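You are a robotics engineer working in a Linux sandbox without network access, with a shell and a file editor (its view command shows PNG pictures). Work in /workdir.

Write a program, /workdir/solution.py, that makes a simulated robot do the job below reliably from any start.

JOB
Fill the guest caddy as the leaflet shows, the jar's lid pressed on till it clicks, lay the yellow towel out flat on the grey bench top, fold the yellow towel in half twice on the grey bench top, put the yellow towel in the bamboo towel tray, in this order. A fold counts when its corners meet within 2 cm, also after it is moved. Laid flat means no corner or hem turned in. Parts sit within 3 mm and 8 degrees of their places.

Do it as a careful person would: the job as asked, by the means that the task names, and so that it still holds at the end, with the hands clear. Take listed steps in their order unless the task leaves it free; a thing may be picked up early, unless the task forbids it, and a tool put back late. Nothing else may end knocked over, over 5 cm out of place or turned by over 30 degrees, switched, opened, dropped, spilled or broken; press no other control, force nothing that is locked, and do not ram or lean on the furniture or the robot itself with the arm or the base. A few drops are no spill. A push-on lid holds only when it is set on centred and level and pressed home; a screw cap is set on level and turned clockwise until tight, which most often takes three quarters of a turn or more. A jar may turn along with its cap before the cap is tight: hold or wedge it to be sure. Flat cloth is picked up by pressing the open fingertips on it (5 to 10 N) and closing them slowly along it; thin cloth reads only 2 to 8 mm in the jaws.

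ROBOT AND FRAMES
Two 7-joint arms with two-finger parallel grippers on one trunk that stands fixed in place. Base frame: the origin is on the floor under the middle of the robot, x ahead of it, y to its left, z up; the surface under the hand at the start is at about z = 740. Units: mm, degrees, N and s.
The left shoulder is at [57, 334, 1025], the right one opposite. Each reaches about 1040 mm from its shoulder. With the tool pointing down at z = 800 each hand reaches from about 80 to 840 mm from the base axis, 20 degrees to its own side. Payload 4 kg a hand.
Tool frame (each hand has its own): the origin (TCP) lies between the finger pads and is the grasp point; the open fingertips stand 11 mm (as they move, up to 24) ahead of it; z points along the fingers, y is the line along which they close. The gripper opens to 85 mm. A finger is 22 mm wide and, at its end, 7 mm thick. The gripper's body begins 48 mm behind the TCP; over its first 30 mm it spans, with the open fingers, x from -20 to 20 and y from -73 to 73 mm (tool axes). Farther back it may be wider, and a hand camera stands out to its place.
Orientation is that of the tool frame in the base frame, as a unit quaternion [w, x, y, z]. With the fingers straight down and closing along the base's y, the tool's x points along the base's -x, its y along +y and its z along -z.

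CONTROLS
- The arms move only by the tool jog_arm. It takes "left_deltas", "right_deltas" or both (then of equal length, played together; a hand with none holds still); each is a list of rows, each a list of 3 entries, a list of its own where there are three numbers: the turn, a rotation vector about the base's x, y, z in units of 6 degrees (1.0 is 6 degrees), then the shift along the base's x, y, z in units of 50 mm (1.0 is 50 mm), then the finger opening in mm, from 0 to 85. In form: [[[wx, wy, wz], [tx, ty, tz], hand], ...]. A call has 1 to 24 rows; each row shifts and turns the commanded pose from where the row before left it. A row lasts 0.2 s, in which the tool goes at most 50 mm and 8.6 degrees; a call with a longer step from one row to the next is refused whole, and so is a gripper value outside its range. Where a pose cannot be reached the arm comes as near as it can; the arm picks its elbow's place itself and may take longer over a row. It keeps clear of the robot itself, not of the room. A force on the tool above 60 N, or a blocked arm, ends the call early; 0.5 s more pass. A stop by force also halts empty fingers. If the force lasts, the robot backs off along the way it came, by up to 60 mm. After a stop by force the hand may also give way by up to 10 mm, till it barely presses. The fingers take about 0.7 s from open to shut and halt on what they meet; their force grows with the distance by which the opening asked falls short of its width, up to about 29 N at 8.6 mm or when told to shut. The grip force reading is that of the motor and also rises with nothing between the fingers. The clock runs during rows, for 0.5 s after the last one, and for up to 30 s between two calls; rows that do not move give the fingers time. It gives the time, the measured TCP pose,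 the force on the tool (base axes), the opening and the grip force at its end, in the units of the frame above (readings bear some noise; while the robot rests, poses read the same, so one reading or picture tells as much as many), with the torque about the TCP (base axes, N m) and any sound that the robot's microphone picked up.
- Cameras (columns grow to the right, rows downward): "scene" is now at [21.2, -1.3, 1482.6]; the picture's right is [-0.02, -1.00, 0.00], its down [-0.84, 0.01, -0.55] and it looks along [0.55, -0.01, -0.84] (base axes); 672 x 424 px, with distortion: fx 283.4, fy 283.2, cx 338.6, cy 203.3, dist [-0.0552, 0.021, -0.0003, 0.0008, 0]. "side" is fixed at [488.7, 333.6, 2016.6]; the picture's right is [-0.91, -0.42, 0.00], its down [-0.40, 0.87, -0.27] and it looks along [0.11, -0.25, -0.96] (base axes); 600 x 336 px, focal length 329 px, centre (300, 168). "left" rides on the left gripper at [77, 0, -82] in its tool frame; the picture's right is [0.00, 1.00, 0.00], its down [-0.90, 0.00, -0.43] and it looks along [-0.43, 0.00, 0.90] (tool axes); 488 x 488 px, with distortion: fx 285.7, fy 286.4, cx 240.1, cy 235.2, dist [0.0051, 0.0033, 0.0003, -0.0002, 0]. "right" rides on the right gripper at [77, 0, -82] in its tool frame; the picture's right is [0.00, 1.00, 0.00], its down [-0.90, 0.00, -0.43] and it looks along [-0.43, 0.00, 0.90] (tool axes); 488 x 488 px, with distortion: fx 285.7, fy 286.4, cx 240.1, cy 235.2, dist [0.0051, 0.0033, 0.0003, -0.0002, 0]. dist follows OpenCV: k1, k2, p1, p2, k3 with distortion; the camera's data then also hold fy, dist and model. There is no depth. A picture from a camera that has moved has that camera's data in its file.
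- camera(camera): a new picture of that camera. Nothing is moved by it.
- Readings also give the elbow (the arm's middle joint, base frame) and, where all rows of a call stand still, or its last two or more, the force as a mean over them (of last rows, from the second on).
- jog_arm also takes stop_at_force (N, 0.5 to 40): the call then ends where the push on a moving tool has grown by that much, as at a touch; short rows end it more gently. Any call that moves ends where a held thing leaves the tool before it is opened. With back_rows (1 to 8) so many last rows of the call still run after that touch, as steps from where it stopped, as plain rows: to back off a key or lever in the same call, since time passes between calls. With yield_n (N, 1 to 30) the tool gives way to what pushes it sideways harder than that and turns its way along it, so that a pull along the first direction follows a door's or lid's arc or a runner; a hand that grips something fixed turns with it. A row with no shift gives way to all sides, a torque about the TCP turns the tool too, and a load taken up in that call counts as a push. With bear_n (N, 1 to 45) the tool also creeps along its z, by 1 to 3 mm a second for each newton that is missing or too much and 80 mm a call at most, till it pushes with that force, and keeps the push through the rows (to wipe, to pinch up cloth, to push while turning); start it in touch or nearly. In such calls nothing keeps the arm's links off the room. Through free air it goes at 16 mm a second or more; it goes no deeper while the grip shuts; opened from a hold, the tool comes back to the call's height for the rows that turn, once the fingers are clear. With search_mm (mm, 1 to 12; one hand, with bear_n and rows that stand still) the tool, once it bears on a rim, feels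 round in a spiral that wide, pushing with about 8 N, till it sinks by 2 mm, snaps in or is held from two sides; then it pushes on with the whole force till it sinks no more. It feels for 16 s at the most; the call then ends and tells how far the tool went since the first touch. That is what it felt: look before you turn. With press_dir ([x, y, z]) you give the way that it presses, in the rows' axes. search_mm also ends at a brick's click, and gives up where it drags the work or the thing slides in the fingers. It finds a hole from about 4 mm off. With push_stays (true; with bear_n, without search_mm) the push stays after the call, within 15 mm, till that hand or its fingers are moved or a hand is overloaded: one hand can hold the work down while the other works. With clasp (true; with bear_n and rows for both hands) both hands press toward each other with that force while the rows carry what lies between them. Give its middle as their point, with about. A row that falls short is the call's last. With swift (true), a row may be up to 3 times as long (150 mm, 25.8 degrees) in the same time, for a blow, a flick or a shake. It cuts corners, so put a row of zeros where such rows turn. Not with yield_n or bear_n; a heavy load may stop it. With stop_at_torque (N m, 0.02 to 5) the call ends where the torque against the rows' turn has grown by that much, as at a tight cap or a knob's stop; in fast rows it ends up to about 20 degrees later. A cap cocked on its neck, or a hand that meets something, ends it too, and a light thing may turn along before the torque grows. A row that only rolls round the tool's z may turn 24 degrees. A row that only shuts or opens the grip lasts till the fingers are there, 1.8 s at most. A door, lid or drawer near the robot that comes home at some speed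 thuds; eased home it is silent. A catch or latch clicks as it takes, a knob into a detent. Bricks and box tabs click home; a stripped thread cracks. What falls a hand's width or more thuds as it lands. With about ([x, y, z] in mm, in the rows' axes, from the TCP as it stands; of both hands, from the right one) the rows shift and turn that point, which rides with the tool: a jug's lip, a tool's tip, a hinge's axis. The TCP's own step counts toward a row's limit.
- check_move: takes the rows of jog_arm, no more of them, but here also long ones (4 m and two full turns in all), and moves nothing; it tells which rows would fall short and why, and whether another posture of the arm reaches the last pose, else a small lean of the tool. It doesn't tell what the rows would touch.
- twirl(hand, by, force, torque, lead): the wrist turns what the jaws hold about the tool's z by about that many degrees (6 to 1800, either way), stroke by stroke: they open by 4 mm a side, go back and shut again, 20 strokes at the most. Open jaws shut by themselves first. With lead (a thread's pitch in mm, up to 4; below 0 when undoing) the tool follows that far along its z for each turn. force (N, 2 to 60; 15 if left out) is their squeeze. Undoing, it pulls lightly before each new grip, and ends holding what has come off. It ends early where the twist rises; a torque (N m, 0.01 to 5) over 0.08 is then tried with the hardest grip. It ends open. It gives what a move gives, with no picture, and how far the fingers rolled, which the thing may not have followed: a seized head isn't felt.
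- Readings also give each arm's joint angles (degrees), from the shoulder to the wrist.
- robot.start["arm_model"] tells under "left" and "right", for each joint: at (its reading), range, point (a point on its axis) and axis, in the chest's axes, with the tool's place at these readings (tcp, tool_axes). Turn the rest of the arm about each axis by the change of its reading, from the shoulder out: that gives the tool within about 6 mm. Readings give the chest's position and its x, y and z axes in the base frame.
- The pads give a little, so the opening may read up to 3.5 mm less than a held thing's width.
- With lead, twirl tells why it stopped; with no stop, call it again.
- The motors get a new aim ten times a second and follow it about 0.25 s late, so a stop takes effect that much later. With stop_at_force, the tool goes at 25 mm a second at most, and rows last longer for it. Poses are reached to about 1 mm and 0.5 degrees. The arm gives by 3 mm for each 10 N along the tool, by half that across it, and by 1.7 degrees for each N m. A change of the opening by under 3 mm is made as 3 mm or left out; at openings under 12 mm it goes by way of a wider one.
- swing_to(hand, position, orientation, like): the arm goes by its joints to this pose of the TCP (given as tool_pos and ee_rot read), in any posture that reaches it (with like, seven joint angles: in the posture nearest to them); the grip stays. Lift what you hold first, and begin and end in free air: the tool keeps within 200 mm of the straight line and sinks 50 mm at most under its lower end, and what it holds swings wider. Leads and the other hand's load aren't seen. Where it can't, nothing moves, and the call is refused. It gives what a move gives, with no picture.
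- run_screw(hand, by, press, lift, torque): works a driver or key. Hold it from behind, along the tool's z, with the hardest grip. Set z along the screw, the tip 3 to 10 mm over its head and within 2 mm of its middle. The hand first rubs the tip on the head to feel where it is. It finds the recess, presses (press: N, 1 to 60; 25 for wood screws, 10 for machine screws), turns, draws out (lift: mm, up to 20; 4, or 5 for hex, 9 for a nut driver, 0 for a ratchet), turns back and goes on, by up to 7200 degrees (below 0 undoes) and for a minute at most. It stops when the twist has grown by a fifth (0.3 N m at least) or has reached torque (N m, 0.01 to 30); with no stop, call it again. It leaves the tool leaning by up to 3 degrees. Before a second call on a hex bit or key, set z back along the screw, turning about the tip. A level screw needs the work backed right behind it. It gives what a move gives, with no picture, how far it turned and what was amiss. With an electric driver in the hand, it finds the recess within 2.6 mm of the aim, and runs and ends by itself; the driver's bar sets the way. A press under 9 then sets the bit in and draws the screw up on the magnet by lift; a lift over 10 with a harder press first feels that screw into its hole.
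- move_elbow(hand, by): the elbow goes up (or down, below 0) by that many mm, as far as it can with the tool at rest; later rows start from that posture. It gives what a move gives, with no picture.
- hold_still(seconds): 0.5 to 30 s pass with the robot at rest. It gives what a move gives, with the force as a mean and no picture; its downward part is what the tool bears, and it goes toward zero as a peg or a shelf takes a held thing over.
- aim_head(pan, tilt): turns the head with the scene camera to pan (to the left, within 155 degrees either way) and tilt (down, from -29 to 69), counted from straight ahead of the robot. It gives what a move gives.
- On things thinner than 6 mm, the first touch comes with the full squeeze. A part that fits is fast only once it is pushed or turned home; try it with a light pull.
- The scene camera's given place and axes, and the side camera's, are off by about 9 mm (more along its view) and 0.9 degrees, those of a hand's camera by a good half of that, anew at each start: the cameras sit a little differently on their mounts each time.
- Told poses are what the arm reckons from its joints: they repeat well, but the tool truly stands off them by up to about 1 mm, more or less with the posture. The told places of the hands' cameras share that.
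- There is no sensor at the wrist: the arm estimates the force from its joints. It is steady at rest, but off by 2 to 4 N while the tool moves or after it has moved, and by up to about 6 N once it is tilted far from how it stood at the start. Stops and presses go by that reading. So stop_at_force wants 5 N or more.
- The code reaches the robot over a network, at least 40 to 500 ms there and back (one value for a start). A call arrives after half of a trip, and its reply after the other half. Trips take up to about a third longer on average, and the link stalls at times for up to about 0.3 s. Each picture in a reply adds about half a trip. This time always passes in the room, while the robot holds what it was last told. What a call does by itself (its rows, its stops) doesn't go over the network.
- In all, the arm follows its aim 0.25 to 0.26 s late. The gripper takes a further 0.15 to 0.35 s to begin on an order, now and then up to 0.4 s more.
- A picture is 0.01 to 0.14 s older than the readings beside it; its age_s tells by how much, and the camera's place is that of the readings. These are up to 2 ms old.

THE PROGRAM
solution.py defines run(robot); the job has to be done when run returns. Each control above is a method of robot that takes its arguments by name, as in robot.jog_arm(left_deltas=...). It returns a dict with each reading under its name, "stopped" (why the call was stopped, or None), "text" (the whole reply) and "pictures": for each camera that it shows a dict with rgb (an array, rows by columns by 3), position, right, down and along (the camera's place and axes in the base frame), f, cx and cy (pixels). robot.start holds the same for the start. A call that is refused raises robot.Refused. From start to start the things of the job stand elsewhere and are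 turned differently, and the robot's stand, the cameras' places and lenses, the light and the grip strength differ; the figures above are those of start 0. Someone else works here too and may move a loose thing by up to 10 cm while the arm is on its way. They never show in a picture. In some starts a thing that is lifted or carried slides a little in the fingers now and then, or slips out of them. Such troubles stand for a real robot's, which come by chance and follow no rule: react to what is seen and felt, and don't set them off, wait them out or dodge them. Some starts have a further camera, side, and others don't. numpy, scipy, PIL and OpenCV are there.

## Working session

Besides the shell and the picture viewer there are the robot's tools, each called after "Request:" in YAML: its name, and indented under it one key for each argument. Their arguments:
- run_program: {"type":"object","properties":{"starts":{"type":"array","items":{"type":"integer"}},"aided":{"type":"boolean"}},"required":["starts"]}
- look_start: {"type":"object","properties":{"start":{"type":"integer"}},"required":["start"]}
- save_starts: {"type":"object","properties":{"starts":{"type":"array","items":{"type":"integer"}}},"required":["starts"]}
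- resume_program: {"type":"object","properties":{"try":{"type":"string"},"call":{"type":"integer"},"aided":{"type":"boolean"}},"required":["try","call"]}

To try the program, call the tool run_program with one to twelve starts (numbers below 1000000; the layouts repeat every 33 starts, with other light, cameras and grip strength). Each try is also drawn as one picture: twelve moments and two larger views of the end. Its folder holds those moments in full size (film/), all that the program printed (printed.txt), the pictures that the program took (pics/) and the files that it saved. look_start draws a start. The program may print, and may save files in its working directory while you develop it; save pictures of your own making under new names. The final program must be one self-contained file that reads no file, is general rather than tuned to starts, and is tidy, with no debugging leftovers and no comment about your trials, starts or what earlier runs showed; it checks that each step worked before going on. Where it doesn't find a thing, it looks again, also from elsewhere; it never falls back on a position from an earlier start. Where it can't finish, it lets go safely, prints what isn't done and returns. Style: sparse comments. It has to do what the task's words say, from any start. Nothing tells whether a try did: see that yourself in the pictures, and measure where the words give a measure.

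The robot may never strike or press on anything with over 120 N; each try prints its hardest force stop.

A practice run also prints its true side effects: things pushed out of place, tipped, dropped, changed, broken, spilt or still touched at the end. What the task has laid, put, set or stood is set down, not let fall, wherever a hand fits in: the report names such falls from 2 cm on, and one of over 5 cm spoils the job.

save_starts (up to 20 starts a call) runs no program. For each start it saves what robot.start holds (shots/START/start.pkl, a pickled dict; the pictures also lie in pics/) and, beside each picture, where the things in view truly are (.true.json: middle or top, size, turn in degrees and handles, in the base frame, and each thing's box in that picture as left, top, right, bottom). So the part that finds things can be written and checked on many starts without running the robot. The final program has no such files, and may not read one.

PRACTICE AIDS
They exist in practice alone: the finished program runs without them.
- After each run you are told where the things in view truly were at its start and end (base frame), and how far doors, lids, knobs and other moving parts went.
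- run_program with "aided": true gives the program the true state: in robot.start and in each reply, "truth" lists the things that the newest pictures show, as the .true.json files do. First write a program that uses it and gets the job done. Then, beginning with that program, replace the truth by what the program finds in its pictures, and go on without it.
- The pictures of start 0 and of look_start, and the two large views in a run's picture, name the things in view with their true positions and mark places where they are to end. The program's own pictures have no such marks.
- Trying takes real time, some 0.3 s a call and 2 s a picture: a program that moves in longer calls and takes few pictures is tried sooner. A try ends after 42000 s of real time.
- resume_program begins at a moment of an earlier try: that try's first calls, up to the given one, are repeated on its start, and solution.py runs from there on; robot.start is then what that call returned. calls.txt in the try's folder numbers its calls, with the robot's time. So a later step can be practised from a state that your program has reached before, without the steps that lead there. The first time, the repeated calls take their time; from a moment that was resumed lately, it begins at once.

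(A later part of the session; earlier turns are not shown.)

```bash
cd /workdir; cat dev/p10_core.py
```

```text
"""Fills the guest caddy, then lays out, folds and puts away the yellow towel.

Lengths are in mm and angles in degrees, in the base frame unless a name says otherwise.
"""
import functools
import itertools
from collections import namedtuple

import cv2
import numpy as np
from scipy.ndimage import gaussian_filter1d, maximum_filter1d, minimum_filter1d
from scipy.optimize import least_squares
from scipy.spatial.transform import Rotation

X, Y, Z = np.eye(3)
DOWN = np.diag([-1.0, 1.0, -1.0])
BENCH_WIDTH, BENCH_DEPTH = 1140.0, 780.0
CAMERA_AT = np.array([77.0, 0.0, -82.0])
CAMERA_TILT = 25.5
JOINT_STEP = 10.0
TOOL_BALLS = np.array([[0, 0, -260, 48], [0, 0, -210, 46], [0, 0, -165, 46], [0, 0, -120, 42], [0, 30, -70, 36],
                       [0, -30, -70, 36], [0, 22, -20, 22], [0, -22, -20, 22], [0, 14, 10, 15], [0, -14, 10, 15],
                       [82, 0, -93, 32], [52, 24, -180, 28], [52, -24, -180, 28]], float)


class Trouble(Exception):
    """A step did not work out."""


# ---------------------------------------------------------------- geometry

def vec(*parts):
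    return np.hstack(parts).astype(float)


def norm(v):
    return float(np.linalg.norm(v))


def unit(v):
    return np.asarray(v, float) / max(norm(v), 1e-9)


def turn(axis, degrees):
    return cv2.Rodrigues(np.asarray(axis, float) * np.radians(degrees))[0]


def rotvec(R):
    return Rotation.from_matrix(R).as_rotvec(degrees=True)


def heading(v):
    return float(np.degrees(np.arctan2(v[1], v[0])))


def toward(degrees):
    return turn(Z, degrees) @ X


def wrap(degrees, period=360.0):
    return (degrees + period / 2) % period - period / 2


def orthonormal(M):
    u, _, v = np.linalg.svd(M)
    return u @ v


def facing(yaw, pitch=0.0):
    """Tool axes with the camera behind a hand that faces yaw; pitch swings the fingers forward."""
    return turn(Z, yaw) @ turn(Y, -pitch) @ DOWN


def tip_ahead(opening):
    return float(np.interp(opening, [0, 20, 40, 60, 85], [24, 24, 22.5, 19, 11]))


class Pose(namedtuple("Pose", "p R")):
    def __matmul__(self, other):
        return Pose(self.p + self.R @ other.p, self.R @ other.R)

    def inverse(self):
        return Pose(-self.R.T @ self.p, self.R.T)

    def apply(self, points):
        return np.asarray(points, float) @ self.R.T + self.p

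    def shifted(self, by):
        return Pose(self.p + by, self.R)

    def at_height(self, z):
        return Pose(vec(self.p[:2], z), self.R)

    def blend(self, other, t):
        return Pose(self.p + t * (other.p - self.p), turn(rotvec(other.R @ self.R.T), t) @ self.R)

    def steps_to(self, other, step, angle):
        return max(norm(other.p - self.p) / step, norm(rotvec(other.R @ self.R.T)) / angle)

    @property
    def yaw(self):
        return heading(self.R[:, 0])


def standing(x, y, z, yaw=0.0):
    return Pose(vec(x, y, z), turn(Z, yaw))


# ---------------------------------------------------------------- arms

class Chain:
    """Kinematics of one arm."""

    def __init__(self, model, chest):
        self.limits = np.array(model["range"], float)
        self.at = np.array(model["at"], float)
        self.points = np.array(model["point"], float) + chest
        self.axes = np.array([unit(a) for a in model["axis"]])
        self.tool = Pose(vec(model["tcp"]) + chest, orthonormal(np.array(model["tool_axes"]).T))
        self.upright, points, axes = self.forward(np.zeros(7))
        self.signs = np.sign(axes.sum(1))
        self.shoulder = vec(points[0, :2], points[1, 2])
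        self.lengths = np.diff(vec(points[1::2, 2], self.upright.p[2]))

    def forward(self, q):
        R, t, points, axes = np.eye(3), np.zeros(3), [], []
        for point, axis, angle in zip(self.points, self.axes, q - self.at):
            points.append(R @ point + t)
            axes.append(R @ axis)
            R = R @ turn(axis, angle)
            t = points[-1] - R @ point
        return Pose(t, R) @ self.tool, np.array(points), np.array(axes)

    def settle(self, q, goal, rounds):
        """Least joint motion onto a pose, as the arm's own controller makes it."""
        for _ in range(rounds):
            pose, points, axes = self.forward(q)
            error = np.concatenate([goal.p - pose.p, 300 * cv2.Rodrigues(goal.R @ pose.R.T)[0].ravel()])
            if norm(error) < 1:
                break
            J = np.vstack([np.cross(axes, pose.p - points).T, 300 * axes.T])
            q = q + np.degrees(J.T @ np.linalg.solve(J @ J.T + 50 * np.eye(6), error))
        return q, norm(error)

    def follow(self, q, poses):
        """Joint angles along straight moves through the poses, or None if out of reach."""
        track, here = [q], self.forward(q)[0]
        for goal in poses:
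            count = int(here.steps_to(goal, 40, 10)) + 1
            for i in range(count):
                q, error = self.settle(q, here.blend(goal, (i + 1) / count), 5)
                if error > 3:
                    return None
                track.append(q)
            here = goal
        return track

    def stations(self, q, poses):
        """Joint angles at each of the poses in turn."""
        return [q := self.follow(q, [pose])[-1] for pose in poses]

    def postures(self, goal):
        """Joint angles that reach a pose, for several places of the elbow."""
        upper, fore, hand = self.lengths
        wrist = goal.p - hand * goal.R[:, 2] - self.shoulder
        span = norm(wrist)
        if not 240 < span < upper + fore - 0.5:
            return
        along = wrist / span
        up = unit(Z - along * along[2])
        foot = (upper ** 2 - fore ** 2 + span ** 2) / (2 * span)
        for swivel in range(-75, 76, 15):
            elbow = along * foot + turn(along, swivel) @ up * np.sqrt(upper ** 2 - foot ** 2)
            u, f = unit(elbow), unit(wrist - elbow)
            bend = np.degrees(np.arccos(np.clip(u @ f, -1, 1)))
            x = unit(f - u * (u @ f))
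            shoulder = np.column_stack([x, np.cross(u, x), u])
            rest = (shoulder @ turn(Y, bend)).T @ goal.R @ self.upright.R.T
            for a, b in itertools.product(self.twists(shoulder), self.twists(rest)):
                q = wrap(vec(a, bend, b) * self.signs)
                if self.margin(q) > 0 and abs(q[0]) < 120 and abs(q[2]) < 130:
                    q, error = self.settle(q, goal, 8)
                    if error < 3:
                        yield q

    @staticmethod
    def twists(R):
        a = vec(heading(R[:2, 2]), np.degrees(np.arccos(np.clip(R[2, 2], -1, 1))), heading((-R[2, 0], R[2, 1])))
        return a, a * [1, -1, 1] + [180, 0, 180]

    def margin(self, q):
        return min((q - self.limits[:, 0]).min(), (self.limits[:, 1] - q).min())

    def body(self, q):
        """Balls (x, y, z, radius) that stand for the arm and its gripper."""
        pose, points, _ = self.forward(q)
        links = np.vstack([np.linspace(self.shoulder, points[3], 7)[:-1], np.linspace(points[3], points[5], 6)])
        return np.vstack([np.c_[links, np.full(12, 48.0)], np.c_[pose.apply(TOOL_BALLS[:, :3]), TOOL_BALLS[:, 3]]])


def apart(a, b):
    return float((np.linalg.norm(a[:, None, :3] - b[:, :3], axis=2) - a[:, 3:] - b[:, 3]).min())


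class Hand:
    """One arm and its gripper."""

    def __init__(self, rig, name):
        self.rig, self.name = rig, name
        self.side = 1 if name == "left" else -1
        self.chain = Chain(rig.state["arm_model"][name], vec(rig.state["chest position"]))
        self.grip = 85.0 if self.opening > 80 else 0.0
        self.mount = np.zeros(6)

    def reading(self, key):
        return self.rig.state[f"{self.name}_{key}"]

    @property
    def pose(self):
        w, x, y, z = self.reading("ee_rot")
        return Pose(vec(self.reading("tool_pos")), Rotation.from_quat([x, y, z, w]).as_matrix())

    @property
    def joints(self):
        return vec(self.reading("joint angles"))

    @property
    def opening(self):
        return self.reading("opening")

    @property
    def force(self):
        return vec(self.reading("contact_force"))

    def awkwardness(self, q):
        bench = self.rig.bench
        pose, points, _ = self.chain.forward(q)
        elbow, wrist = points[3], points[5]
        gap = min(bench.room(elbow) - 50, bench.room(wrist) - 46, bench.room(pose.apply([0, 0, -150])) - 42,
                  bench.room(pose.apply(CAMERA_AT)) - 25, min(elbow[2], wrist[2]) - bench.z - 100)
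        return (max(0, 40 - gap) ** 2 / 120 + max(0, 14 - self.chain.margin(q)) ** 2 / 12
                + max(0, 210 - norm(elbow[:2])) / 10 + max(0, 130 - self.side * elbow[1]) / 40
                + max(0, 10 - abs(q[1])) / 10)

    def strain(self, track):
        """How awkward a run of postures is, not counting a way out of the first; from 10 on it is not safe."""
        if track is None:
            return np.inf
        costs = [self.awkwardness(q) for q in track]
        while len(costs) > 1 and costs[1] < costs[0] + 0.05:
            del costs[0]
        jump = np.abs(np.diff(track, axis=0)).max() if len(track) > 1 else 0
        return max(costs) + max(0, jump - 22) / 3

    def eased(self, pose, axis=None):
        """The pose, leant about the fingertips just enough to be well within reach."""
        upper, fore, hand = self.chain.lengths
        tips = pose.apply([0, 0, 24])
        axis = unit(np.cross(tips - self.chain.shoulder, Z)) if axis is None else axis
        for lean in sorted(range(-60, 80, 2), key=abs):
            R = turn(axis, lean) @ pose.R
            wrist = tips - (hand + 24) * R[:, 2] - self.chain.shoulder
            span = norm(wrist)
            if 290 < span < 708:
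                inner = np.degrees(np.arccos((span ** 2 + fore ** 2 - upper ** 2) / (2 * span * fore)))
                forearm = turn(unit(np.cross(Z, wrist)), inner) @ unit(wrist)
                if forearm @ R[:, 2] > np.cos(np.radians(103)):
                    return Pose(tips - 24 * R[:, 2], R)
        return pose

    def clear(self, track):
        """Whether a run of postures keeps away from the other arm as it stands."""
        other = self.rig.other(self)
        there = other.chain.body(other.joints)
        gaps = [apart(self.chain.body(q), there) for q in track]
        return min(gaps) > min(12, gaps[0] - 2)

    def ways(self, poses, limit=10.0):
        """Strain and first joint angles of the ways through the poses, best first."""
        found = []
        for q in self.chain.postures(poses[0]):
            if (q[5] > -25 or self.joints[5] < 0) and self.awkwardness(q) < limit:
                strain = max(self.awkwardness(q), self.strain(self.chain.follow(q, poses[1:])))
                if strain < limit:
                    found.append((strain, q))
        return sorted(found, key=lambda way: way[0] + norm(way[1] - self.joints) / 400)

    def can_swing(self, a, b):
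        track = [a + (b - a) * t for t in np.linspace(0, 1, int(np.abs(b - a).max() / 10) + 2)]
        places = np.array([self.chain.forward(q)[0].p for q in track])
        line = np.linspace(places[0], places[-1], len(places))
        return (self.strain(track) < 10 and self.clear(track) and (places - line)[:, 2].min() > -20
                and np.linalg.norm(places - line, axis=1).max() < 70)

    def swing(self, goal, q):
        x, y, z, w = Rotation.from_matrix(goal.R).as_quat()
        self.rig.call("swing_to", hand=self.name, position=goal.p.tolist(), orientation=[w, x, y, z], like=q.tolist())
        if self.rig.stopped:
            raise Trouble(self.rig.stopped)

    def swing_route(self, a, b, depth=3):
        """Postures that keep a swing from a to b near the straight line."""
        if self.can_swing(a, b):
            return [b]
        if depth == 0:
            return None
        middle = (a + b) / 2
        place = (self.chain.forward(a)[0].p + self.chain.forward(b)[0].p) / 2
        middle, error = self.chain.settle(middle, Pose(place, self.chain.forward(middle)[0].R), 12)
        if error > 3:
            return None
        first, second = self.swing_route(a, middle, depth - 1), self.swing_route(middle, b, depth - 1)
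        return first and second and first + second

    def route(self, goal, then=(), heed=True):
        """Strain, arrival posture and swings (none for a straight move) of the best way to a pose."""
        track = self.chain.follow(self.joints, [goal])
        best = np.inf, None, []
        if track is not None and (not heed or self.clear(track)):
            best = max(self.strain(track), self.strain(self.chain.follow(track[-1], then))), track[-1], []
        for strain, q in self.ways([goal, *then], min(10, best[0] - 1.5)) if best[0] > 2 else ():
            swings = self.swing_route(self.joints, q) if heed else [q]
            if swings:
                return strain + 1.5, q, swings
        return best

    def travel(self, goal, then=(), grip=None):
        """Goes through free air to a pose, in a posture that also suits the poses after it."""
        strain, _, swings = self.route(goal, then)
        if strain >= 10:
            raise Trouble(f"the {self.name} hand has no safe way to {goal.p.round()}")
        for q in swings:
            self.swing(goal if q is swings[-1] else self.chain.forward(q)[0], q)
        if not swings:
            self.move(goal, grip=grip)
        elif grip is not None:
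            self.set_grip(grip)

    def move(self, *poses, grip=None, **options):
        if grip is not None:
            self.grip = float(grip)
        self.rig.move({self: poses}, **options)

    def shift(self, by, **options):
        self.move(self.pose.shifted(by), **options)

    def home_in(self, goal, within=0.45, tries=5):
        for _ in range(tries):
            if norm((self.pose.p - goal.p)[:2]) < within and self.pose.steps_to(goal, 1.5, 0.5) < 1:
                return
            self.move(goal)

        if opening != self.grip:
            self.grip = float(opening)
            self.stay(1)

    def stay(self, rows, **options):
        self.rig.play({self: [(self.pose, self.grip)] * rows}, **options)

    def look(self):
        return View(self.rig.picture(self.name), self)


class Rig:
    """The robot, with its newest readings."""

    def __init__(self, robot):
        self.robot = robot
        self.state = dict(robot.start)
        self.stopped, self.text = None, ""
        self.bench = None
        self.hands = self.left, self.right = Hand(self, "left"), Hand(self, "right")

    def call(self, control, **arguments):
        try:
            reply = getattr(self.robot, control)(**arguments)
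        except self.robot.Refused as refusal:
            raise Trouble(f"{control} was refused: {refusal}") from refusal
        self.state.update(reply)
        self.stopped, self.text = reply.get("stopped"), reply.get("text", "")
        return reply

    def picture(self, camera):
        return self.call("camera", camera=camera)["pictures"][camera]

    def wait(self, seconds):
        self.call("hold_still", seconds=seconds)

    def other(self, hand):
        return self.left if hand is self.right else self.right

    def play(self, tracks, **options):
        """Plays a list of (pose, opening) for each hand, one entry to a row."""
        rows = {}
        for hand, track in tracks.items():
            before = [hand.pose] + [pose for pose, _ in track]
            rows[f"{hand.name}_deltas"] = [
                [(rotvec(b.R @ a.R.T) / 6).tolist(), ((b.p - a.p) / 50).tolist(), float(np.clip(opening, 0, 85))]
                for a, (b, opening) in zip(before, track)]
            hand.grip = float(track[-1][1])
        for first in range(0, len(track), 24):
            self.call("jog_arm", **{key: value[first:first + 24] for key, value in rows.items()}, **options)
            if self.stopped:
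                break

    def move(self, paths, step=40.0, angle=8.0, may_stop=False, **options):
        """Moves the hands together, in straight lines through equally many poses."""
        paths = {hand: [hand.pose, *path] for hand, path in paths.items()}
        legs = [max(path[i].steps_to(path[i + 1], step, angle) for path in paths.values())
                for i in range(len(next(iter(paths.values()))) - 1)]
        marks = np.cumsum([0, *np.maximum(legs, 1e-6)])

        def pose_at(hand, time):
            t = np.interp(time, marks, np.arange(len(marks)))
            i = min(int(t), len(legs) - 1)
            return paths[hand][i].blend(paths[hand][i + 1], t - i)

        # Rows that ask for fast joints make the arm throw its elbow outward, so they are shortened.
        times = np.linspace(0, marks[-1], int(np.ceil(marks[-1])) + 1)
        effort = np.ones(len(times) - 1)
        for hand in paths:
            track = [hand.joints]
            for time in times[1:]:
                track.append(hand.chain.settle(track[-1], pose_at(hand, time), 5)[0])
            effort = np.maximum(effort, np.abs(np.diff(track, axis=0)).max(1) / JOINT_STEP)
        spent = np.cumsum([0, *np.minimum(effort, 4)])
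        times = np.interp(np.linspace(0, spent[-1], int(np.ceil(spent[-1] - 1e-6)) + 1)[1:], spent, times)
        self.play({hand: [(pose_at(hand, time), hand.grip) for time in times] for hand in paths}, **options)
        if self.stopped and not may_stop and "stop_at_force" not in options:
            raise Trouble(self.stopped)
        for hand, path in paths.items():
            if not self.stopped and "bear_n" not in options and hand.pose.steps_to(path[-1], 15, 6) > 1:
                raise Trouble(f"the {hand.name} hand fell short of {path[-1].p.round()}")


class Bench:
    """The bench top, which has walls at its sides and back."""

    def __init__(self, front, left, z):
        self.front, self.left, self.z = front, left, z

    @property
    def right(self):
        return self.left - BENCH_WIDTH

    @property
    def middle(self):
        return self.left - BENCH_WIDTH / 2

    def room(self, point):
        return min(self.left - point[1], point[1] - self.right, self.front + BENCH_DEPTH - point[0])
```

```bash
cd /workdir; cat dev/p20_vision.py dev/p40_outline.py
```

```text
# ---------------------------------------------------------------- pictures

def block(x, y, z):
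    return np.array(list(itertools.product(x, y, z)), float)


def gripper_blocks(opening):
    """Corners of convex parts that enclose the gripper, in the tool frame."""
    half, tip = opening / 2, tip_ahead(opening)
    parts = [block((-21, 21), (-45, 45), (-80, -46)), block((-38, 38), (-45, 45), (-150, -80))]
    for s in (-1, 1):
        knuckle = block((-20, 20), (s * half, s * (half + 27)), (tip - 52, tip - 40))
        parts.append(np.vstack([block((-11, 11), (s * half, s * (half + 8)), (tip,)),
                                block((-11, 11), (s * half, s * (half + 14)), (tip - 40,))]))
        parts.append(np.vstack([knuckle, block((-20, 20), (s * 10, s * (62 + half / 4)), (-80,))]))
    return parts


class View:
    """A picture and the geometry of its camera."""

    def __init__(self, picture, hand=None):
        self.rgb = picture["rgb"].astype(np.float32)
        self.told = Pose(vec(picture["position"]),
                         orthonormal(np.array([picture["right"], picture["down"], picture["along"]]).T))
        self.focal = vec(picture["f"], picture.get("fy", picture["f"]))
        self.centre = vec(picture["cx"], picture["cy"])
        self.dist = vec(picture.get("dist", np.zeros(5)))
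        self.hand = hand
        self.free = np.ones(self.rgb.shape[:2], np.uint8)
        if hand:
            self.tool = hand.pose
            for part in gripper_blocks(hand.opening):
                self.hide(self.tool.apply(part), 14)

    def camera(self, mount=None):
        if self.hand is None:
            return self.told
        mount = self.hand.mount if mount is None else mount
        return self.told @ Pose(mount[:3], turn(mount[3:], 1))

    def project(self, points, mount=None):
        eye = self.camera(mount)
        local = (np.asarray(points, float) - eye.p) @ eye.R
        x, y = np.moveaxis(np.clip(local[..., :2] / np.maximum(local[..., 2:], 5), -2.5, 2.5), -1, 0)
        k1, k2, p1, p2, _ = self.dist
        r = x * x + y * y
        gain = 1 + k1 * r + k2 * r * r
        bent = [x * gain + 2 * p1 * x * y + p2 * (r + 2 * x * x), y * gain + p1 * (r + 2 * y * y) + 2 * p2 * x * y]
        return np.stack(bent, -1) * self.focal + self.centre

    def locate(self, pixels, z):
        """Where the rays through the pixels meet a level plane."""
        eye = self.camera()
        flat = cv2.undistortPoints((np.reshape(pixels, (-1, 1, 2)) - self.centre) / self.focal, np.eye(3), self.dist)
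        rays = np.c_[flat[:, 0], np.ones(len(flat))] @ eye.R.T
        return eye.p + rays * ((z - eye.p[2]) / np.minimum(rays[:, 2:], -1e-3))

    def hide(self, points, margin=2):
        hull = cv2.convexHull(self.project(points).round().astype(np.int32))
        cv2.fillPoly(self.free, [hull], 0)
        cv2.polylines(self.free, [hull], True, 0, margin)

    def read(self, image, pixels, how=cv2.INTER_LINEAR):
        pixels = np.asarray(pixels, np.float32)
        return cv2.remap(image, pixels.reshape(len(pixels), -1, 2), None, how).reshape(pixels.shape[:-1] + image.shape[2:])

    def shows(self, pixels):
        inside = ((pixels > 3) & (pixels < np.array(self.free.shape[::-1]) - 4)).all(-1)
        return inside & (self.read(self.free, pixels, cv2.INTER_NEAREST) > 0)

    def grey(self, bench):
        """The colour in which this picture shows the bench top."""
        grid = Grid(bench.front + 30, bench.front + 580, bench.right + 30, bench.left - 30, 10)
        pixels = self.project(grid.points(bench.z))
        colours = self.read(self.rgb, pixels)[self.shows(pixels)]
        dull = colours[(np.ptp(colours, axis=1) < 0.25 * colours.max(1)) & (colours.max(1) > 50)]
        return np.median(dull if len(dull) > 20 else self.rgb.reshape(-1, 3), axis=0) + 1

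    def plan(self, grid, z):
        """The picture laid out on a level plane, and where it is valid."""
        pixels = self.project(grid.points(z))
        return self.read(self.rgb, pixels), self.shows(pixels)


class Grid:
    """Cells of a plan view; rows run along x and columns along y."""

    def __init__(self, x0, x1, y0, y1, cell):
        self.origin, self.cell = vec(x0, y0), cell
        self.shape = int((x1 - x0) / cell) + 1, int((y1 - y0) / cell) + 1

    def place(self, cells):
        return self.origin + np.asarray(cells, float) * self.cell

    def points(self, z):
        return np.dstack([self.place(np.dstack(np.indices(self.shape))), np.full(self.shape, z)])


# ---------------------------------------------------------------- seeing the towel

TOWEL_SHORT, TOWEL_LONG = 300.0, 400.0
Corner = namedtuple("Corner", "p inward angle sides")


def yellowness(rgb, grey):
    """Above 1 for the towel, below 1 for wood; glare pales them both."""
    r, g, b = np.moveaxis(rgb / grey, -1, 0)
    return (np.minimum(r, g) - b) / (np.maximum(r, g) + 0.08) / np.interp(rgb[..., 0], [190, 245], [0.41, 0.315])


def fit_line(points):
    middle = points.mean(0)
    along = np.linalg.svd(points - middle, full_matrices=False)[2][0]
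    return middle, along * np.sign(along @ (points[-1] - points[0]))


def cross(a, b):
    return a[..., 0] * b[..., 1] - a[..., 1] * b[..., 0]


def meet(first, second):
    (p, u), (q, v) = first, second
    return p + u * cross(q - p, v) / cross(u, v)


class Outline:
    """The towel's silhouette, laid on a level plane."""

    def __init__(self, views, bench, z, cell=1.5):
        grid = Grid(bench.front - 60, bench.front + BENCH_DEPTH - 60, bench.right, bench.left, cell)
        score, seen = np.zeros(grid.shape), np.zeros(grid.shape, bool)
        for view in views:
            rgb, valid = view.plan(grid, z)
            fresh = valid & ~seen
            score[fresh] = yellowness(rgb[fresh], view.grey(bench))
            seen |= valid
        core = cv2.morphologyEx((score > 1).astype(np.uint8), cv2.MORPH_OPEN, np.ones((3, 3)))
        count, labels = cv2.connectedComponents(cv2.dilate(core, np.ones((5, 5))) & (score > 0.6))
        weight = np.bincount(labels[core > 0], minlength=count)
        if weight.max() * cell ** 2 < 600:
            raise Trouble("the towel is not in sight")
        mask = (labels == weight.argmax()).astype(np.uint8)
        cells = max(cv2.findContours(mask, cv2.RETR_EXTERNAL, cv2.CHAIN_APPROX_NONE)[0], key=len)[:, 0, ::-1]
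        blind = cv2.dilate((~seen).astype(np.uint8), np.ones((7, 7)), borderValue=1)[tuple(cells.T)] > 0
        rim = gaussian_filter1d(grid.place(cells), 1.2, axis=0, mode="wrap")
        run = np.cumsum(np.linalg.norm(rim - np.roll(rim, 1, 0), axis=1))
        marks = np.arange(run[0], run[-1])
        self.rim = np.c_[np.interp(marks, run, rim[:, 0]), np.interp(marks, run, rim[:, 1])]
        self.blind = np.interp(marks, run, blind) > 0
        if cross(self.rim, np.roll(self.rim, -1, 0)).sum() < 0:
            self.rim, self.blind = self.rim[::-1], self.blind[::-1]
        self.area = cross(self.rim, np.roll(self.rim, -1, 0)).sum() / 2
        self.middle = grid.place(np.argwhere(mask).mean(0))
        self.corners = self.find_corners()

    def depth(self, point):
        """How far inside the silhouette a point lies."""
        return cv2.pointPolygonTest(self.rim.astype(np.float32), tuple(map(float, point[:2])), True)

    def straight_run(self, start, way):
        """The rim points from one of them on, as far as they keep to a line."""
        order = (start + way * np.arange(min(450, len(self.rim) // 2))) % len(self.rim)
        points, end = self.rim[order], 20
        while end + 5 < len(points) and not self.blind[order[end:end + 5]].any():
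            chord = unit(points[end + 5] - points[3])
            if np.abs(cross(points[3:end + 5] - points[3], chord)).max() > 2.5 + end / 70:
                break
            end += 5
        return points[3:end]

    def find_corners(self):
        back, ahead = np.roll(self.rim, 20, 0) - self.rim, np.roll(self.rim, -20, 0) - self.rim
        angles = np.degrees(np.arctan2(cross(ahead, back), (ahead * back).sum(1))) % 360
        sharpest = minimum_filter1d(angles, 31, mode="wrap")
        clear = ~maximum_filter1d(self.blind, 41, mode="wrap")
        corners = []
        for i in np.flatnonzero((angles == sharpest) & (angles < 140) & clear):
            runs = [self.straight_run(i, way) for way in (1, -1)]
            (_, u), (_, v) = lines = [fit_line(run[:50]) for run in runs]
            tip = meet(*lines) if abs(cross(u, v)) > 0.3 else self.rim[i]
            tip = tip if norm(tip - self.rim[i]) < 8 else self.rim[i]
            angle = np.degrees(np.arccos(np.clip(u @ v, -1, 1)))
            corners.append(Corner(tip, unit(u + v), angle, [run[-1] - tip for run in runs]))
        return corners
```

```bash
cd /workdir; cat dev/p50_towel.py dev/dev_common.py dev/build.sh
```

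```text
# ---------------------------------------------------------------- handling the towel

PINCH_OPENING = 36.0
TWISTS = {180: 0, 0: 1, 135: 3, -135: 3, 45: 3.5, -45: 3.5, 90: 4, -90: 4}
LEANS = {0: 0, 18: 1.5, -18: 1.5}
Spot = namedtuple("Spot", "p height inward")


class Hold:
    """How a hand pinches a corner: how far in, and how it is turned against the corner's middle line."""

    def __init__(self, hand, corner, twist, lean, thickness):
        self.hand, self.twist, self.lean = hand, twist, lean
        self.depth = np.clip((35 if twist % 180 else 28) / np.tan(np.radians(corner.angle / 2)), 26, 60)
        self.aside = 0
        if FOLD and twist % 90:
            closing = 1 if twist % 180 == 45 else -1
            self.depth, self.aside = 30, -closing * 11
        self.down = self.pose(Spot(corner.p, thickness + 6, heading(corner.inward)), level=True)

    def offset(self, inward):
        return (self.depth * toward(inward) + self.aside * toward(inward + 90))[:2]

    def pose(self, spot, level=False):
        """The tool's pose with the corner at a spot."""
        R = facing(spot.inward + self.twist, self.lean)
        tips = vec(spot.p + self.offset(spot.inward), self.hand.rig.bench.z + spot.height)
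        pose = self.hand.eased(Pose(tips - 24 * R[:, 2], R), R[:, 1] if level else None)
        return pose.shifted(Z * (11 * abs(pose.R[2, 0]) + (PINCH_OPENING / 2 + 7) * abs(pose.R[2, 1])))

    @property
    def place(self):
        return self.hand.pose.apply([0, 0, 24])[:2]

FOLD = False
class TowelWork:
    def __init__(self, rig, lane):
        self.rig, self.bench, self.lane = rig, rig.bench, lane
        self.holds = {}

    def at(self, x, y):
        return vec(self.bench.front + x, self.bench.middle + y)

    def park(self, hand):
        place = vec(self.bench.front + 170, self.bench.middle + hand.side * 360, self.bench.z + 280)
        hand.travel(hand.eased(Pose(place, facing(hand.side * 80))))

    def survey(self, hand, centre, yaw, height=430):
        eye = vec(centre, self.bench.z + height) - 15 * toward(yaw)
        hand.travel(hand.eased(Pose(eye, facing(yaw, -8))))
        view = hand.look()
        outline = Outline([view], self.bench, self.bench.z + 3)
        note(view, outline)
        return outline

    def plan(self, corners, path, thickness, twists):
        """Holds for the corners that let the hands follow the path, which gives the spots for a hold."""
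        @functools.cache
        def option(hand, twist, lean):
            if hand not in corners:
                hold, q = self.holds[hand], hand.joints
                poses = [hand.pose, hand.pose, *map(hold.pose, path(hold))]
                strain = min(hand.strain(hand.chain.follow(q, poses)), 9)
            else:
                hold = Hold(hand, corners[hand], twist, lean, thickness)
                poses = [hold.down.shifted(100 * Z), hold.down, *map(hold.pose, path(hold))]
                strain, q, _ = hand.route(poses[0], poses[1:], heed=len(corners) == 1)
            return strain, hold, poses, strain < 10 and [hand.chain.body(q) for q in hand.chain.stations(q, poses)]

        hands = [hand for hand in self.rig.hands[::-1] if hand in corners or hand in self.holds]
        choices = itertools.product(*[[((twist, lean), twists[hand][twist] + LEANS[lean])
                                       for twist in twists[hand] for lean in LEANS] if hand in corners else [((0, 0), 0)]
                                      for hand in hands])
        best, chosen = np.inf, None
        for choice in sorted(choices, key=lambda choice: sum(cost for _, cost in choice)):
            cost = sum(cost for _, cost in choice)
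            if cost + 1.5 * len(hands) >= best:
                break
            options = [option(hand, *manner) for hand, (manner, _) in zip(hands, choice)]
            if all(bodies for *_, bodies in options):
                gap = min(map(apart, options[0][3], options[1][3])) if len(hands) == 2 else np.inf
                cost += sum(strain for strain, *_ in options) + max(0, 30 - gap) / 5
                if gap > 12 and cost < best:
                    best, chosen = cost, [(hold, poses) for _, hold, poses, _ in options if hold.hand in corners]
        if chosen is None:
            raise Trouble("the towel cannot be taken there")
        print('   plan', round(best, 1), [(h.hand.name, int(h.twist), h.lean) for h, _ in chosen])
        return chosen

    def pinch(self, corners, path, thickness=3.0, twists=None, force=7):
        chosen = self.plan(corners, path, thickness, twists or dict.fromkeys(corners, TWISTS))
        for hold, poses in chosen:
            hold.hand.travel(poses[0], poses[1:], grip=PINCH_OPENING)
            self.holds[hold.hand] = hold
        self.rig.move({hold.hand: [hold.down] for hold, _ in chosen}, step=30)
        openings = [PINCH_OPENING, *np.linspace(PINCH_OPENING, 0, 8)[1:], 0]
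        self.rig.play({hand: [(hand.pose, opening) for opening in openings] for hand in corners},
                      bear_n=force, press_dir=[0, 0, -1])
        if min(hand.opening for hand in corners) < 2.2:
            raise Trouble("the pinch caught no cloth")

    def carry(self, path, part=slice(None), step=35, **options):
        self.rig.move({hand: [hold.pose(spot) for spot in path(hold)[part]] for hand, hold in self.holds.items()},
                      step=step, **options)

    def release(self, *hands):
        self.rig.play({hand: [(hand.pose, PINCH_OPENING)] for hand in hands})
        self.rig.move({hand: [hand.pose.shifted(100 * Z)] for hand in hands})
        for hand in hands:
            self.holds.pop(hand, None)

    def shake(self, by, times=2):
        self.rig.play({hand: [(hand.pose.shifted(sign * by), 0) for sign in [1, -1] * times + [0]]
                       for hand in self.holds}, swift=True)

    def abreast(self, stations, y, inward):
        """A path for corners side by side; inward is the left one's, and the right one's mirrors it."""
        return lambda hold: [Spot(vec(self.bench.front + x, y + hold.hand.side * span / 2), height,
                                  hold.hand.side * inward) for x, height, span in stations]

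    def trail(self, corner, caddy):
        """Lifts the towel by one corner and lays it down in a line behind the right hand."""
        end = self.at(100, -470)
        lines = [unit(self.at(x, 0) - end) for x in range(150, 400, 20)]
        along = max(lines, key=lambda u: min(norm(end + 540 * u - caddy), 190) - u[0])
        way = [Spot(corner.p, 150, heading(corner.inward))]
        way += [Spot(end + along * run, height, heading(along)) for run, height in ((520, 500), (275, 255), (30, 25), (0, 12))]
        self.pinch({self.rig.right: corner}, lambda hold: way)
        self.carry(lambda hold: way[:2], step=40)
        self.rig.wait(1)
        self.carry(lambda hold: way[2:])

    def open_up(self, tip):
        """With one corner held, takes the opposite one and lays the diagonal so that the other two show."""
        left, right = self.rig.hands
        span, y = np.hypot(TOWEL_SHORT, TOWEL_LONG) - 12, self.bench.middle - 175
        path = self.abreast([(220, 200, span - 20), (280, 310, span - 15), (280, 310, span), (350, 270, span), (230, 150, span),
                             (100, 35, span), (70, 14, span)], y, -90)
        self.pinch({left: tip}, path)
        self.carry(path, slice(2))
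        self.rig.picture("scene")
        self.carry(self.abreast([(280, 310, span + 50)], y, -90), step=3, stop_at_force=5)
        print("span", norm(self.holds[left].place - self.holds[right].place), [h.depth for h in self.holds.values()])
        self.carry(path, slice(2, 3))
        self.shake(45 * Z)
        self.rig.picture("scene")
        self.carry(path, slice(3, 4))
        self.rig.wait(1)
        self.carry(path, slice(4, None), step=25)

    def lay_flat(self, corners):
        """Hangs the towel by a short hem and lays it down away from the robot."""
        span = TOWEL_SHORT - 4
        path = self.abreast([(190, 200, span - 20), (110, 420, span - 15), (80, 400, span), (130, 330, span),
                             (420, 50, span), (472, 12, span)], self.lane, -135)
        self.pinch(corners, path)
        self.carry(path, slice(2))
        self.rig.picture("scene")
        self.carry(self.abreast([(110, 420, span + 50)], self.lane, -135), step=3, stop_at_force=5)
        print("span", norm(self.holds[self.rig.left].place - self.holds[self.rig.right].place), [h.depth for h in self.holds.values()])
        self.carry(path, slice(2, 3))
        self.rig.wait(1)
        self.rig.picture("scene")
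        self.carry(path, slice(3, None), step=25)
        self.release(*self.rig.hands)

    def fold(self, pairs, thickness, short, style):
        """Brings a corner in each hand over onto its partner."""
        def path(hold):
            corner, partner = pairs[hold.hand]
            inward, across = heading(corner.inward), unit(partner.p - corner.p)
            reach = norm(partner.p - corner.p) - 2 * hold.offset(inward) @ across - short
            return [Spot(corner.p + t * reach * across, 2 * thickness + 8 + reach * lift, inward)
                    for t, lift in ((0.08, 0.12), (0.38, 0.4), (0.58, 0.4), (0.9, 0.12), (1, 0))]

        global FOLD
        FOLD = True
        twists = {}
        for hand, (corner, partner) in pairs.items():
            t = 45 * np.sign(wrap(heading(partner.p - corner.p) - heading(corner.inward)))
            t = [0, t, -t][style]
            twists[hand] = {wrap(t + 180): 0, t: 1}
        self.pinch({hand: pair[0] for hand, pair in pairs.items()}, path, thickness, twists)
        self.carry(path, slice(3), step=25)
        self.rig.picture("scene")
        self.carry(path, slice(3, None), step=20)
        self.rig.picture("scene")
        self.release(*pairs)

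np.set_printoptions(precision=1, suppress=True, linewidth=200)
_call = Rig.call
TRUTH = {}
import time as _time
_T0 = _time.time(); print('wall clock', _T0)
def _predict(h, rows):
    p, q, big = h.pose, h.joints, 0
    for w, t, g in rows:
        p = Pose(p.p + 50 * np.array(t), turn(w, 6) @ p.R)
        n = h.chain.settle(q, p, 6)[0]; big = max(big, np.abs(n - q).max()); q = n
    return q, big
def _logged(self, control, **a):
    pred = {h: _predict(h, a[h.name + '_deltas']) for h in self.hands if h.name + '_deltas' in a}
    r = _call(self, control, **a)
    for h, (q, big) in pred.items():
        if not r['stopped'] and np.abs(q - h.joints).max() > 6: print('   ELBOW?', h.name, 'predicted', q.round(), 'step', round(big, 1))
    self.n = getattr(self, 'n', 0) + 1
    for t in r.get('truth', []): TRUTH[t['name']] = t
    if control == 'camera':
        t = TRUTH.get('yellow towel')
        print(f'#{self.n} camera', a['camera'], (str(t['own_corners']).replace('.0',''), t['lies_open'], t['top_z']) if t and SHOW_TOWEL else '')
    else:
        hs = [h for h in self.hands if h.name + '_deltas' in a or a.get('hand') == h.name] or self.hands
        o = {k: v for k, v in a.items() if k not in ('left_deltas', 'right_deltas', 'position', 'orientation', 'like', 'hand')}
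        extra = {k: v for k, v in r.items() if not k.startswith(('left_', 'right_', 'chest', 'head', 'truth', 'pictures', 'text', 'time_s', 'stopped')) and 'joints allow' not in k}
        print(f'#{self.n} {control[:5]} t={r["time_s"]} w={_time.time()-_T0:.0f}', o or '', *[f'{h.name[0]} {h.pose.p} j{np.round(h.joints).astype(int)} F{h.force} o{h.opening}' for h in hs], (r['stopped'] or '')[:110], extra or '')
    return r
Rig.call = _logged
SHOW_TOWEL = True
def truth_bench(robot):
    for t in robot.start.get('truth', []): TRUTH[t['name']] = t
    b = TRUTH['grey bench top']['top']
    return Bench(b[0] - 390, b[1] + 570, 740.0)
def note(view, o):
    print('   outline area %.0f' % o.area, 'blind %.2f' % o.blind.mean(), *['%s a%d s%d/%d' % (c.p.round(), c.angle, norm(c.sides[0]), norm(c.sides[1])) for c in o.corners])
#!/bin/bash
# build.sh EXPERIMENT : parts + dev logging + experiment
cd /workdir; cat dev/p[1-8]0_*.py dev/dev_common.py dev/$1 > solution.py
```

Request:
run_program:
  starts: [0,1,2,3,4,5,6,7,8,9,10,11]
  aided: true

```text
start 0: the program crashed; ended at 15 s after 6 calls; force stops 0; side effects: guest towel is still touched; picture: runs/008_start0/film.png
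truly, at the start (base frame, mm): walnut guest caddy middle [597.0, 142.0, 753.0], turned -128.0 degrees; green shampoo bottle middle [738.0, 417.0, 786.0], turned -87.0 degrees; yellow conditioner bottle middle [733.0, 507.0, 786.0], turned -87.0 degrees; blue shower gel bottle middle [740.0, 372.0, 786.0], turned -87.0 degrees; pink body milk bottle middle [735.0, 462.0, 786.0], turned -87.0 degrees; cotton pad jar middle [667.0, 501.0, 769.0], turned -173.0 degrees; white tumbler middle [669.0, 388.0, 785.0], turned -87.0 degrees; guest soap dish middle [532.0, 464.0, 754.0], turned -87.0 degrees; lavender soap bar middle [597.0, 475.0, 758.0], turned -87.0 degrees; wooden jar lid middle [599.0, 385.0, 754.0], turned -87.0 degrees; yellow towel middle [638.0, -74.0, 762.0], its own corners [[625.0, 11.0, 743.0], [557.0, -100.0, 752.0], [550.0, -215.0, 747.0], [670.0, 14.0, 776.0]], 25% lying open; grey bench top top [600.0, -10.0, 740.0], turned -90.0 degrees; bamboo towel tray top [630.0, -450.0, 746.0], turned -90.0 degrees; cream toiletries tray middle [632.0, 432.0, 746.0], turned -87.0 degrees; guest caddy leaflet middle [891.0, 176.0, 873.0], turned -90.0 degrees
truly, at the end (base frame, mm): walnut guest caddy middle [597.0, 142.0, 753.0], turned -128.0 degrees; green shampoo bottle middle [738.0, 417.0, 786.0], turned -87.0 degrees; yellow conditioner bottle middle [733.0, 507.0, 786.0], turned -87.0 degrees; blue shower gel bottle middle [740.0, 372.0, 786.0], turned -87.0 degrees; pink body milk bottle middle [735.0, 462.0, 786.0], turned -87.0 degrees; cotton pad jar middle [667.0, 501.0, 769.0], turned -173.0 degrees; white tumbler middle [669.0, 388.0, 785.0], turned -87.0 degrees; guest soap dish middle [532.0, 464.0, 754.0], turned -87.0 degrees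; lavender soap bar middle [597.0, 475.0, 758.0], turned -87.0 degrees; wooden jar lid middle [599.0, 385.0, 754.0], turned -87.0 degrees; yellow towel middle [638.0, -74.0, 762.0], its own corners [[625.0, 11.0, 743.0], [557.0, -99.0, 750.0], [554.0, -220.0, 751.0], [669.0, 14.0, 776.0]], 24% lying open; grey bench top top [600.0, -10.0, 740.0], turned -90.0 degrees; bamboo towel tray top [630.0, -450.0, 746.0], turned -90.0 degrees; bamboo towel tray middle [630.0, -450.0, 754.0], turned -90.0 degrees; cream toiletries tray middle [632.0, 432.0, 746.0], turned -87.0 degrees
wall clock 1798573415.8462706
variant 0 /workdir/runs/008_start0
#1 jog_a t=2.6 w=7  l [ 380.3  350.  1020.3] j[-53   9 -56 106   8  69  95] F[-1.6 -0.8 -1.5] o85.0  
#2 jog_a t=4.8 w=12  r [ 619.5 -128.  1119.2] j[ 10  40 -18  37   4  99  98] F[ 0.  -1.1 -0.6] o85.0  
#3 camera right ('[[625, 11, 743], [557, -100, 752], [550, -215, 747], [670, 14, 776]]', 0.25, 804.0)
   outline area 29780 blind 0.00 [ 551. -219.] a87 s44/105 [750. -35.] a79 s60/62 [675.  14.] a107 s15/36 [566. -28.] a128 s21/50 [555. -65.] a109 s26/23 [ 558. -107.] a95 s16/19
   plan 2.1 [('right', 180, 0)]
#4 jog_a t=8.9 w=24  r [ 574.3 -200.4  872.8] j[15 39  2 83 -2 58 26] F[1.5 0.1 1.1] o36.4  
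#5 jog_a t=10.3 w=30  r [ 574.8 -200.7  773.7] j[15 48  1 88 -1 44 26] F[ 1.5 -1.   1.4] o36.4  
#6 jog_a t=14.7 w=72 {'bear_n': 7, 'press_dir': [0, 0, -1]} r [ 575.1 -200.6  768. ] j[15 48  1 88 -1 43 26] F[ 1.4 -0.4  6.4] o1.8  
Traceback (most recent call last):
  File "solution.py", line 877, in run
    w.trail(c,vec(TRUTH['walnut guest caddy']['centre'][:2])); rig.picture('scene')
    ~~~~~~~^^^^^^^^^^^^^^^^^^^^^^^^^^^^^^^^^^^^^^^^^^^^^^^^^^
  File "solution.py", line 769, in trail
    self.pinch({self.rig.right: corner}, lambda hold: way)
    ~~~~~~~~~~^^^^^^^^^^^^^^^^^^^^^^^^^^^^^^^^^^^^^^^^^^^^
  File "solution.py", line 741, in pinch
    raise Trouble("the pinch caught no cloth")
<run_path>.Trouble: the pinch caught no cloth

start 1: the program crashed; ended at 76 s after 33 calls; force stops 0; side effects: guest towel is still touched; picture: runs/008_start1/film.png
truly, at the start (base frame, mm): walnut guest caddy middle [639.0, 139.0, 753.0], turned 8.0 degrees; green shampoo bottle middle [730.0, 423.0, 786.0], turned -87.0 degrees; yellow conditioner bottle middle [725.0, 513.0, 786.0], turned -87.0 degrees; blue shower gel bottle middle [732.0, 378.0, 786.0], turned -87.0 degrees; pink body milk bottle middle [727.0, 468.0, 786.0], turned -87.0 degrees; cotton pad jar middle [656.0, 489.0, 769.0], turned -87.0 degrees; white tumbler middle [661.0, 394.0, 785.0], turned -87.0 degrees; guest soap dish middle [524.0, 470.0, 754.0], turned -87.0 degrees; lavender soap bar middle [589.0, 481.0, 758.0], turned -87.0 degrees; wooden jar lid middle [591.0, 391.0, 754.0], turned -87.0 degrees; yellow towel middle [624.0, -106.0, 762.0], its own corners [[634.0, 0.0, 743.0], [542.0, -96.0, 749.0], [490.0, -200.0, 747.0], [690.0, -43.0, 762.0]], 26% lying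 open; grey bench top top [600.0, -10.0, 740.0], turned -90.0 degrees; bamboo towel tray top [630.0, -450.0, 746.0], turned -90.0 degrees; cream toiletries tray middle [624.0, 437.0, 746.0], turned -87.0 degrees; bamboo towel tray middle [630.0, -450.0, 754.0], turned -90.0 degrees
truly, at the end (base frame, mm): walnut guest caddy middle [639.0, 139.0, 753.0], turned 8.0 degrees; green shampoo bottle middle [730.0, 423.0, 786.0], turned -87.0 degrees; yellow conditioner bottle middle [725.0, 513.0, 786.0], turned -87.0 degrees; blue shower gel bottle middle [732.0, 378.0, 786.0], turned -87.0 degrees; pink body milk bottle middle [727.0, 468.0, 786.0], turned -87.0 degrees; cotton pad jar middle [656.0, 489.0, 769.0], turned -87.0 degrees; white tumbler middle [661.0, 394.0, 785.0], turned -87.0 degrees; guest soap dish middle [524.0, 470.0, 754.0], turned -87.0 degrees; lavender soap bar middle [589.0, 481.0, 758.0], turned -87.0 degrees; wooden jar lid middle [591.0, 391.0, 754.0], turned -87.0 degrees; yellow towel middle [353.0, -182.0, 746.0], its own corners [[280.0, 61.0, 744.0], [507.0, -122.0, 743.0], [278.0, -427.0, 761.0], [498.0, -249.0, 743.0]], 56% lying open; grey bench top top [600.0, -10.0, 740.0], turned -90.0 degrees; bamboo towel tray top [630.0, -450.0, 746.0], turned -90.0 degrees; bamboo towel tray middle [630.0, -450.0, 754.0], turned -90.0 degrees
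1.1 -0.5 -0.7] o2.8  
#21 camera scene ('[[475, 59, 1041], [505, -117, 823], [492, -426, 1051], [496, -243, 816]]', 0.21, 1057.0)
#22 jog_a t=55.8 w=471  l [ 559.5   10.4 1034.5] j[ 26  43 -18  47  12  92  51] F[-1.1  0.   0. ] o5.3 r [ 560.  -399.6 1033.8] j[-7 28  1 72  0 80 98] F[ 0.9 -0.2 -0.3] o2.8  
#23 hold_ t=57.4 w=483 {'seconds': 1} l [ 559.5   10.5 1034.3] j[ 26  43 -18  47  12  92  51] F[-1.2  0.   0.2] o5.3 r [ 560.  -399.6 1033.8] j[-7 28  1 72  0 80 98] F[ 0.9 -0.4 -0.3] o2.8  
#24 jog_a t=62.0 w=530  l [281.5  11.7 777.8] j[ 45  37 -14 117  18  28  18] F[-0.7  0.8 -0.7] o5.3 r [ 283.4 -399.8  782.1] j[-18  30   0 136  -1  25 109] F[ 1.1 -0.2  1. ] o2.8  
#25 camera scene ('[[272, 62, 746], [502, -123, 744], [281, -426, 757], [497, -251, 743]]', 0.58, 764.0)
#26 jog_a t=63.5 w=549  r [ 283.3 -399.8  782.1] j[-18  30   0 136  -1  25 109] F[ 0.8 -0.2  0.3] o35.6  
#27 jog_a t=65.0 w=564  r [ 283.5 -399.6  882. ] j[-19  13  -1 129   0  48 108] F[-0.1 -0.1 -1. ] o35.6  
#28 jog_a t=67.7 w=591  r [ 422.5 -186.5 1140.2] j[  3  13 -17  76  -4  94 100] F[0.3 0.3 0.3] o35.6  
#29 camera right ('[[272, 62, 746], [502, -123, 744], [264, -426, 755], [497, -251, 743]]', 0.58, 763.0)
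   outline area 67441 blind 0.00 [ 258. -442.] a32 s57/281 [ 501. -257.] a94 s79/305 [ 507. -127.] a93 s238/79 [325.  37.] a70 s40/17 [291.  17.] a107 s26/22 [276. -26.] a125 s282/23
#30 camera scene ('[[272, 62, 746], [502, -123, 744], [264, -426, 755], [497, -251, 743]]', 0.58, 763.0)
peak [ 506.6 -127.4] 264.70081082765313
   plan 1.0 [('right', 180, 0)]
#31 jog_a t=71.5 w=636  r [ 480.9 -130.3  873.6] j[  9  35 -24  97  17  52 144] F[-0.2 -0.3  0.9] o35.6  
#32 jog_a t=72.9 w=651  r [ 479.7 -129.1  772.4] j[ 13  44 -19 102  22  38 139] F[0.  0.3 0.6] o35.6  
#33 jog_a t=76.3 w=694 {'bear_n': 7, 'press_dir': [0, 0, -1]} r [ 480.8 -128.9  767.4] j[ 14  45 -18 102  22  37 139] F[-0.8 -1.4  6.4] o0.0  
Traceback (most recent call last):
  File "solution.py", line 883, in run
    w.lay_flat({R:c}); w.park(L)
    ~~~~~~~~~~^^^^^^^
  File "solution.py", line 797, in lay_flat
    self.pinch(corners, path)
    ~~~~~~~~~~^^^^^^^^^^^^^^^
  File "solution.py", line 741, in pinch
    raise Trouble("the pinch caught no cloth")
<run_path>.Trouble: the pinch caught no cloth

start 2: the program crashed; ended at 16 s after 6 calls; force stops 0; side effects: guest towel is still touched; picture: runs/008_start2/film.png
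truly, at the start (base frame, mm): walnut guest caddy middle [603.0, 138.0, 753.0], turned -1.0 degrees; green shampoo bottle middle [726.0, 401.0, 786.0], turned -94.0 degrees; yellow conditioner bottle middle [732.0, 491.0, 786.0], turned -94.0 degrees; blue shower gel bottle middle [723.0, 357.0, 786.0], turned -94.0 degrees; pink body milk bottle middle [729.0, 446.0, 786.0], turned -94.0 degrees; cotton pad jar middle [661.0, 476.0, 769.0], turned -94.0 degrees; white tumbler middle [655.0, 381.0, 785.0], turned -94.0 degrees; guest soap dish middle [528.0, 473.0, 754.0], turned -94.0 degrees; lavender soap bar middle [594.0, 475.0, 758.0], turned -94.0 degrees; wooden jar lid middle [585.0, 386.0, 754.0], turned -94.0 degrees; yellow towel middle [726.0, -122.0, 761.0], its own corners [[673.0, -24.0, 748.0], [654.0, -162.0, 756.0], [656.0, -275.0, 746.0], [750.0, -48.0, 758.0]], 26% lying open; grey bench top top [600.0, -10.0, 740.0], turned -90.0 degrees; bamboo towel tray top [630.0, -450.0, 746.0], turned -90.0 degrees; cream toiletries tray middle [623.0, 428.0, 746.0], turned -94.0 degrees
truly, at the end (base frame, mm): walnut guest caddy middle [603.0, 138.0, 753.0], turned -1.0 degrees; green shampoo bottle middle [726.0, 401.0, 786.0], turned -94.0 degrees; yellow conditioner bottle middle [732.0, 491.0, 786.0], turned -94.0 degrees; blue shower gel bottle middle [723.0, 357.0, 786.0], turned -94.0 degrees; pink body milk bottle middle [729.0, 446.0, 786.0], turned -94.0 degrees; cotton pad jar middle [661.0, 476.0, 769.0], turned -94.0 degrees; white tumbler middle [655.0, 381.0, 785.0], turned -94.0 degrees; guest soap dish middle [528.0, 473.0, 754.0], turned -94.0 degrees; lavender soap bar middle [594.0, 475.0, 758.0], turned -94.0 degrees; wooden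 jar lid middle [585.0, 386.0, 754.0], turned -94.0 degrees; yellow towel middle [726.0, -123.0, 761.0], its own corners [[673.0, -24.0, 748.0], [654.0, -162.0, 755.0], [659.0, -276.0, 754.0], [750.0, -48.0, 759.0]], 25% lying open; grey bench top top [600.0, -10.0, 740.0], turned -90.0 degrees; bamboo towel tray top [630.0, -450.0, 746.0], turned -90.0 degrees; bamboo towel tray middle [630.0, -450.0, 754.0], turned -90.0 degrees; cream toiletries tray middle [623.0, 428.0, 746.0], turned -94.0 degrees
wall clock 1798573368.92191
variant 2 /workdir/runs/008_start2
#1 jog_a t=2.7 w=8  l [ 379.1  350.2 1019.8] j[-14   4 -10 108   1  68 103] F[ 0.8 -0.9 -0.2] o85.2  
#2 jog_a t=5.2 w=15  r [ 620.5 -128.1 1119.7] j[ 10  41 -18  35   4 100  98] F[-1.2  0.9  2.3] o85.2  
#3 camera right ('[[673, -24, 748], [654, -162, 756], [656, -275, 746], [750, -48, 758]]', 0.26, 798.0)
   outline area 32156 blind 0.00 [ 647. -124.] a90 s21/29 [ 658. -162.] a109 s16/23 [ 656. -276.] a86 s45/104 [ 705. -275.] a121 s30/43 [841. -68.] a93 s32/64 [741.  -6.] a85 s55/37 [673. -17.] a83 s51/20 [643. -74.] a117 s31/49
   plan 2.1 [('right', 180, 0)]
#4 jog_a t=9.7 w=29  r [ 677.9 -255.5  872.3] j[ 7 51  0 59  0 70 38] F[-0.6  1.6  0.8] o36.0  
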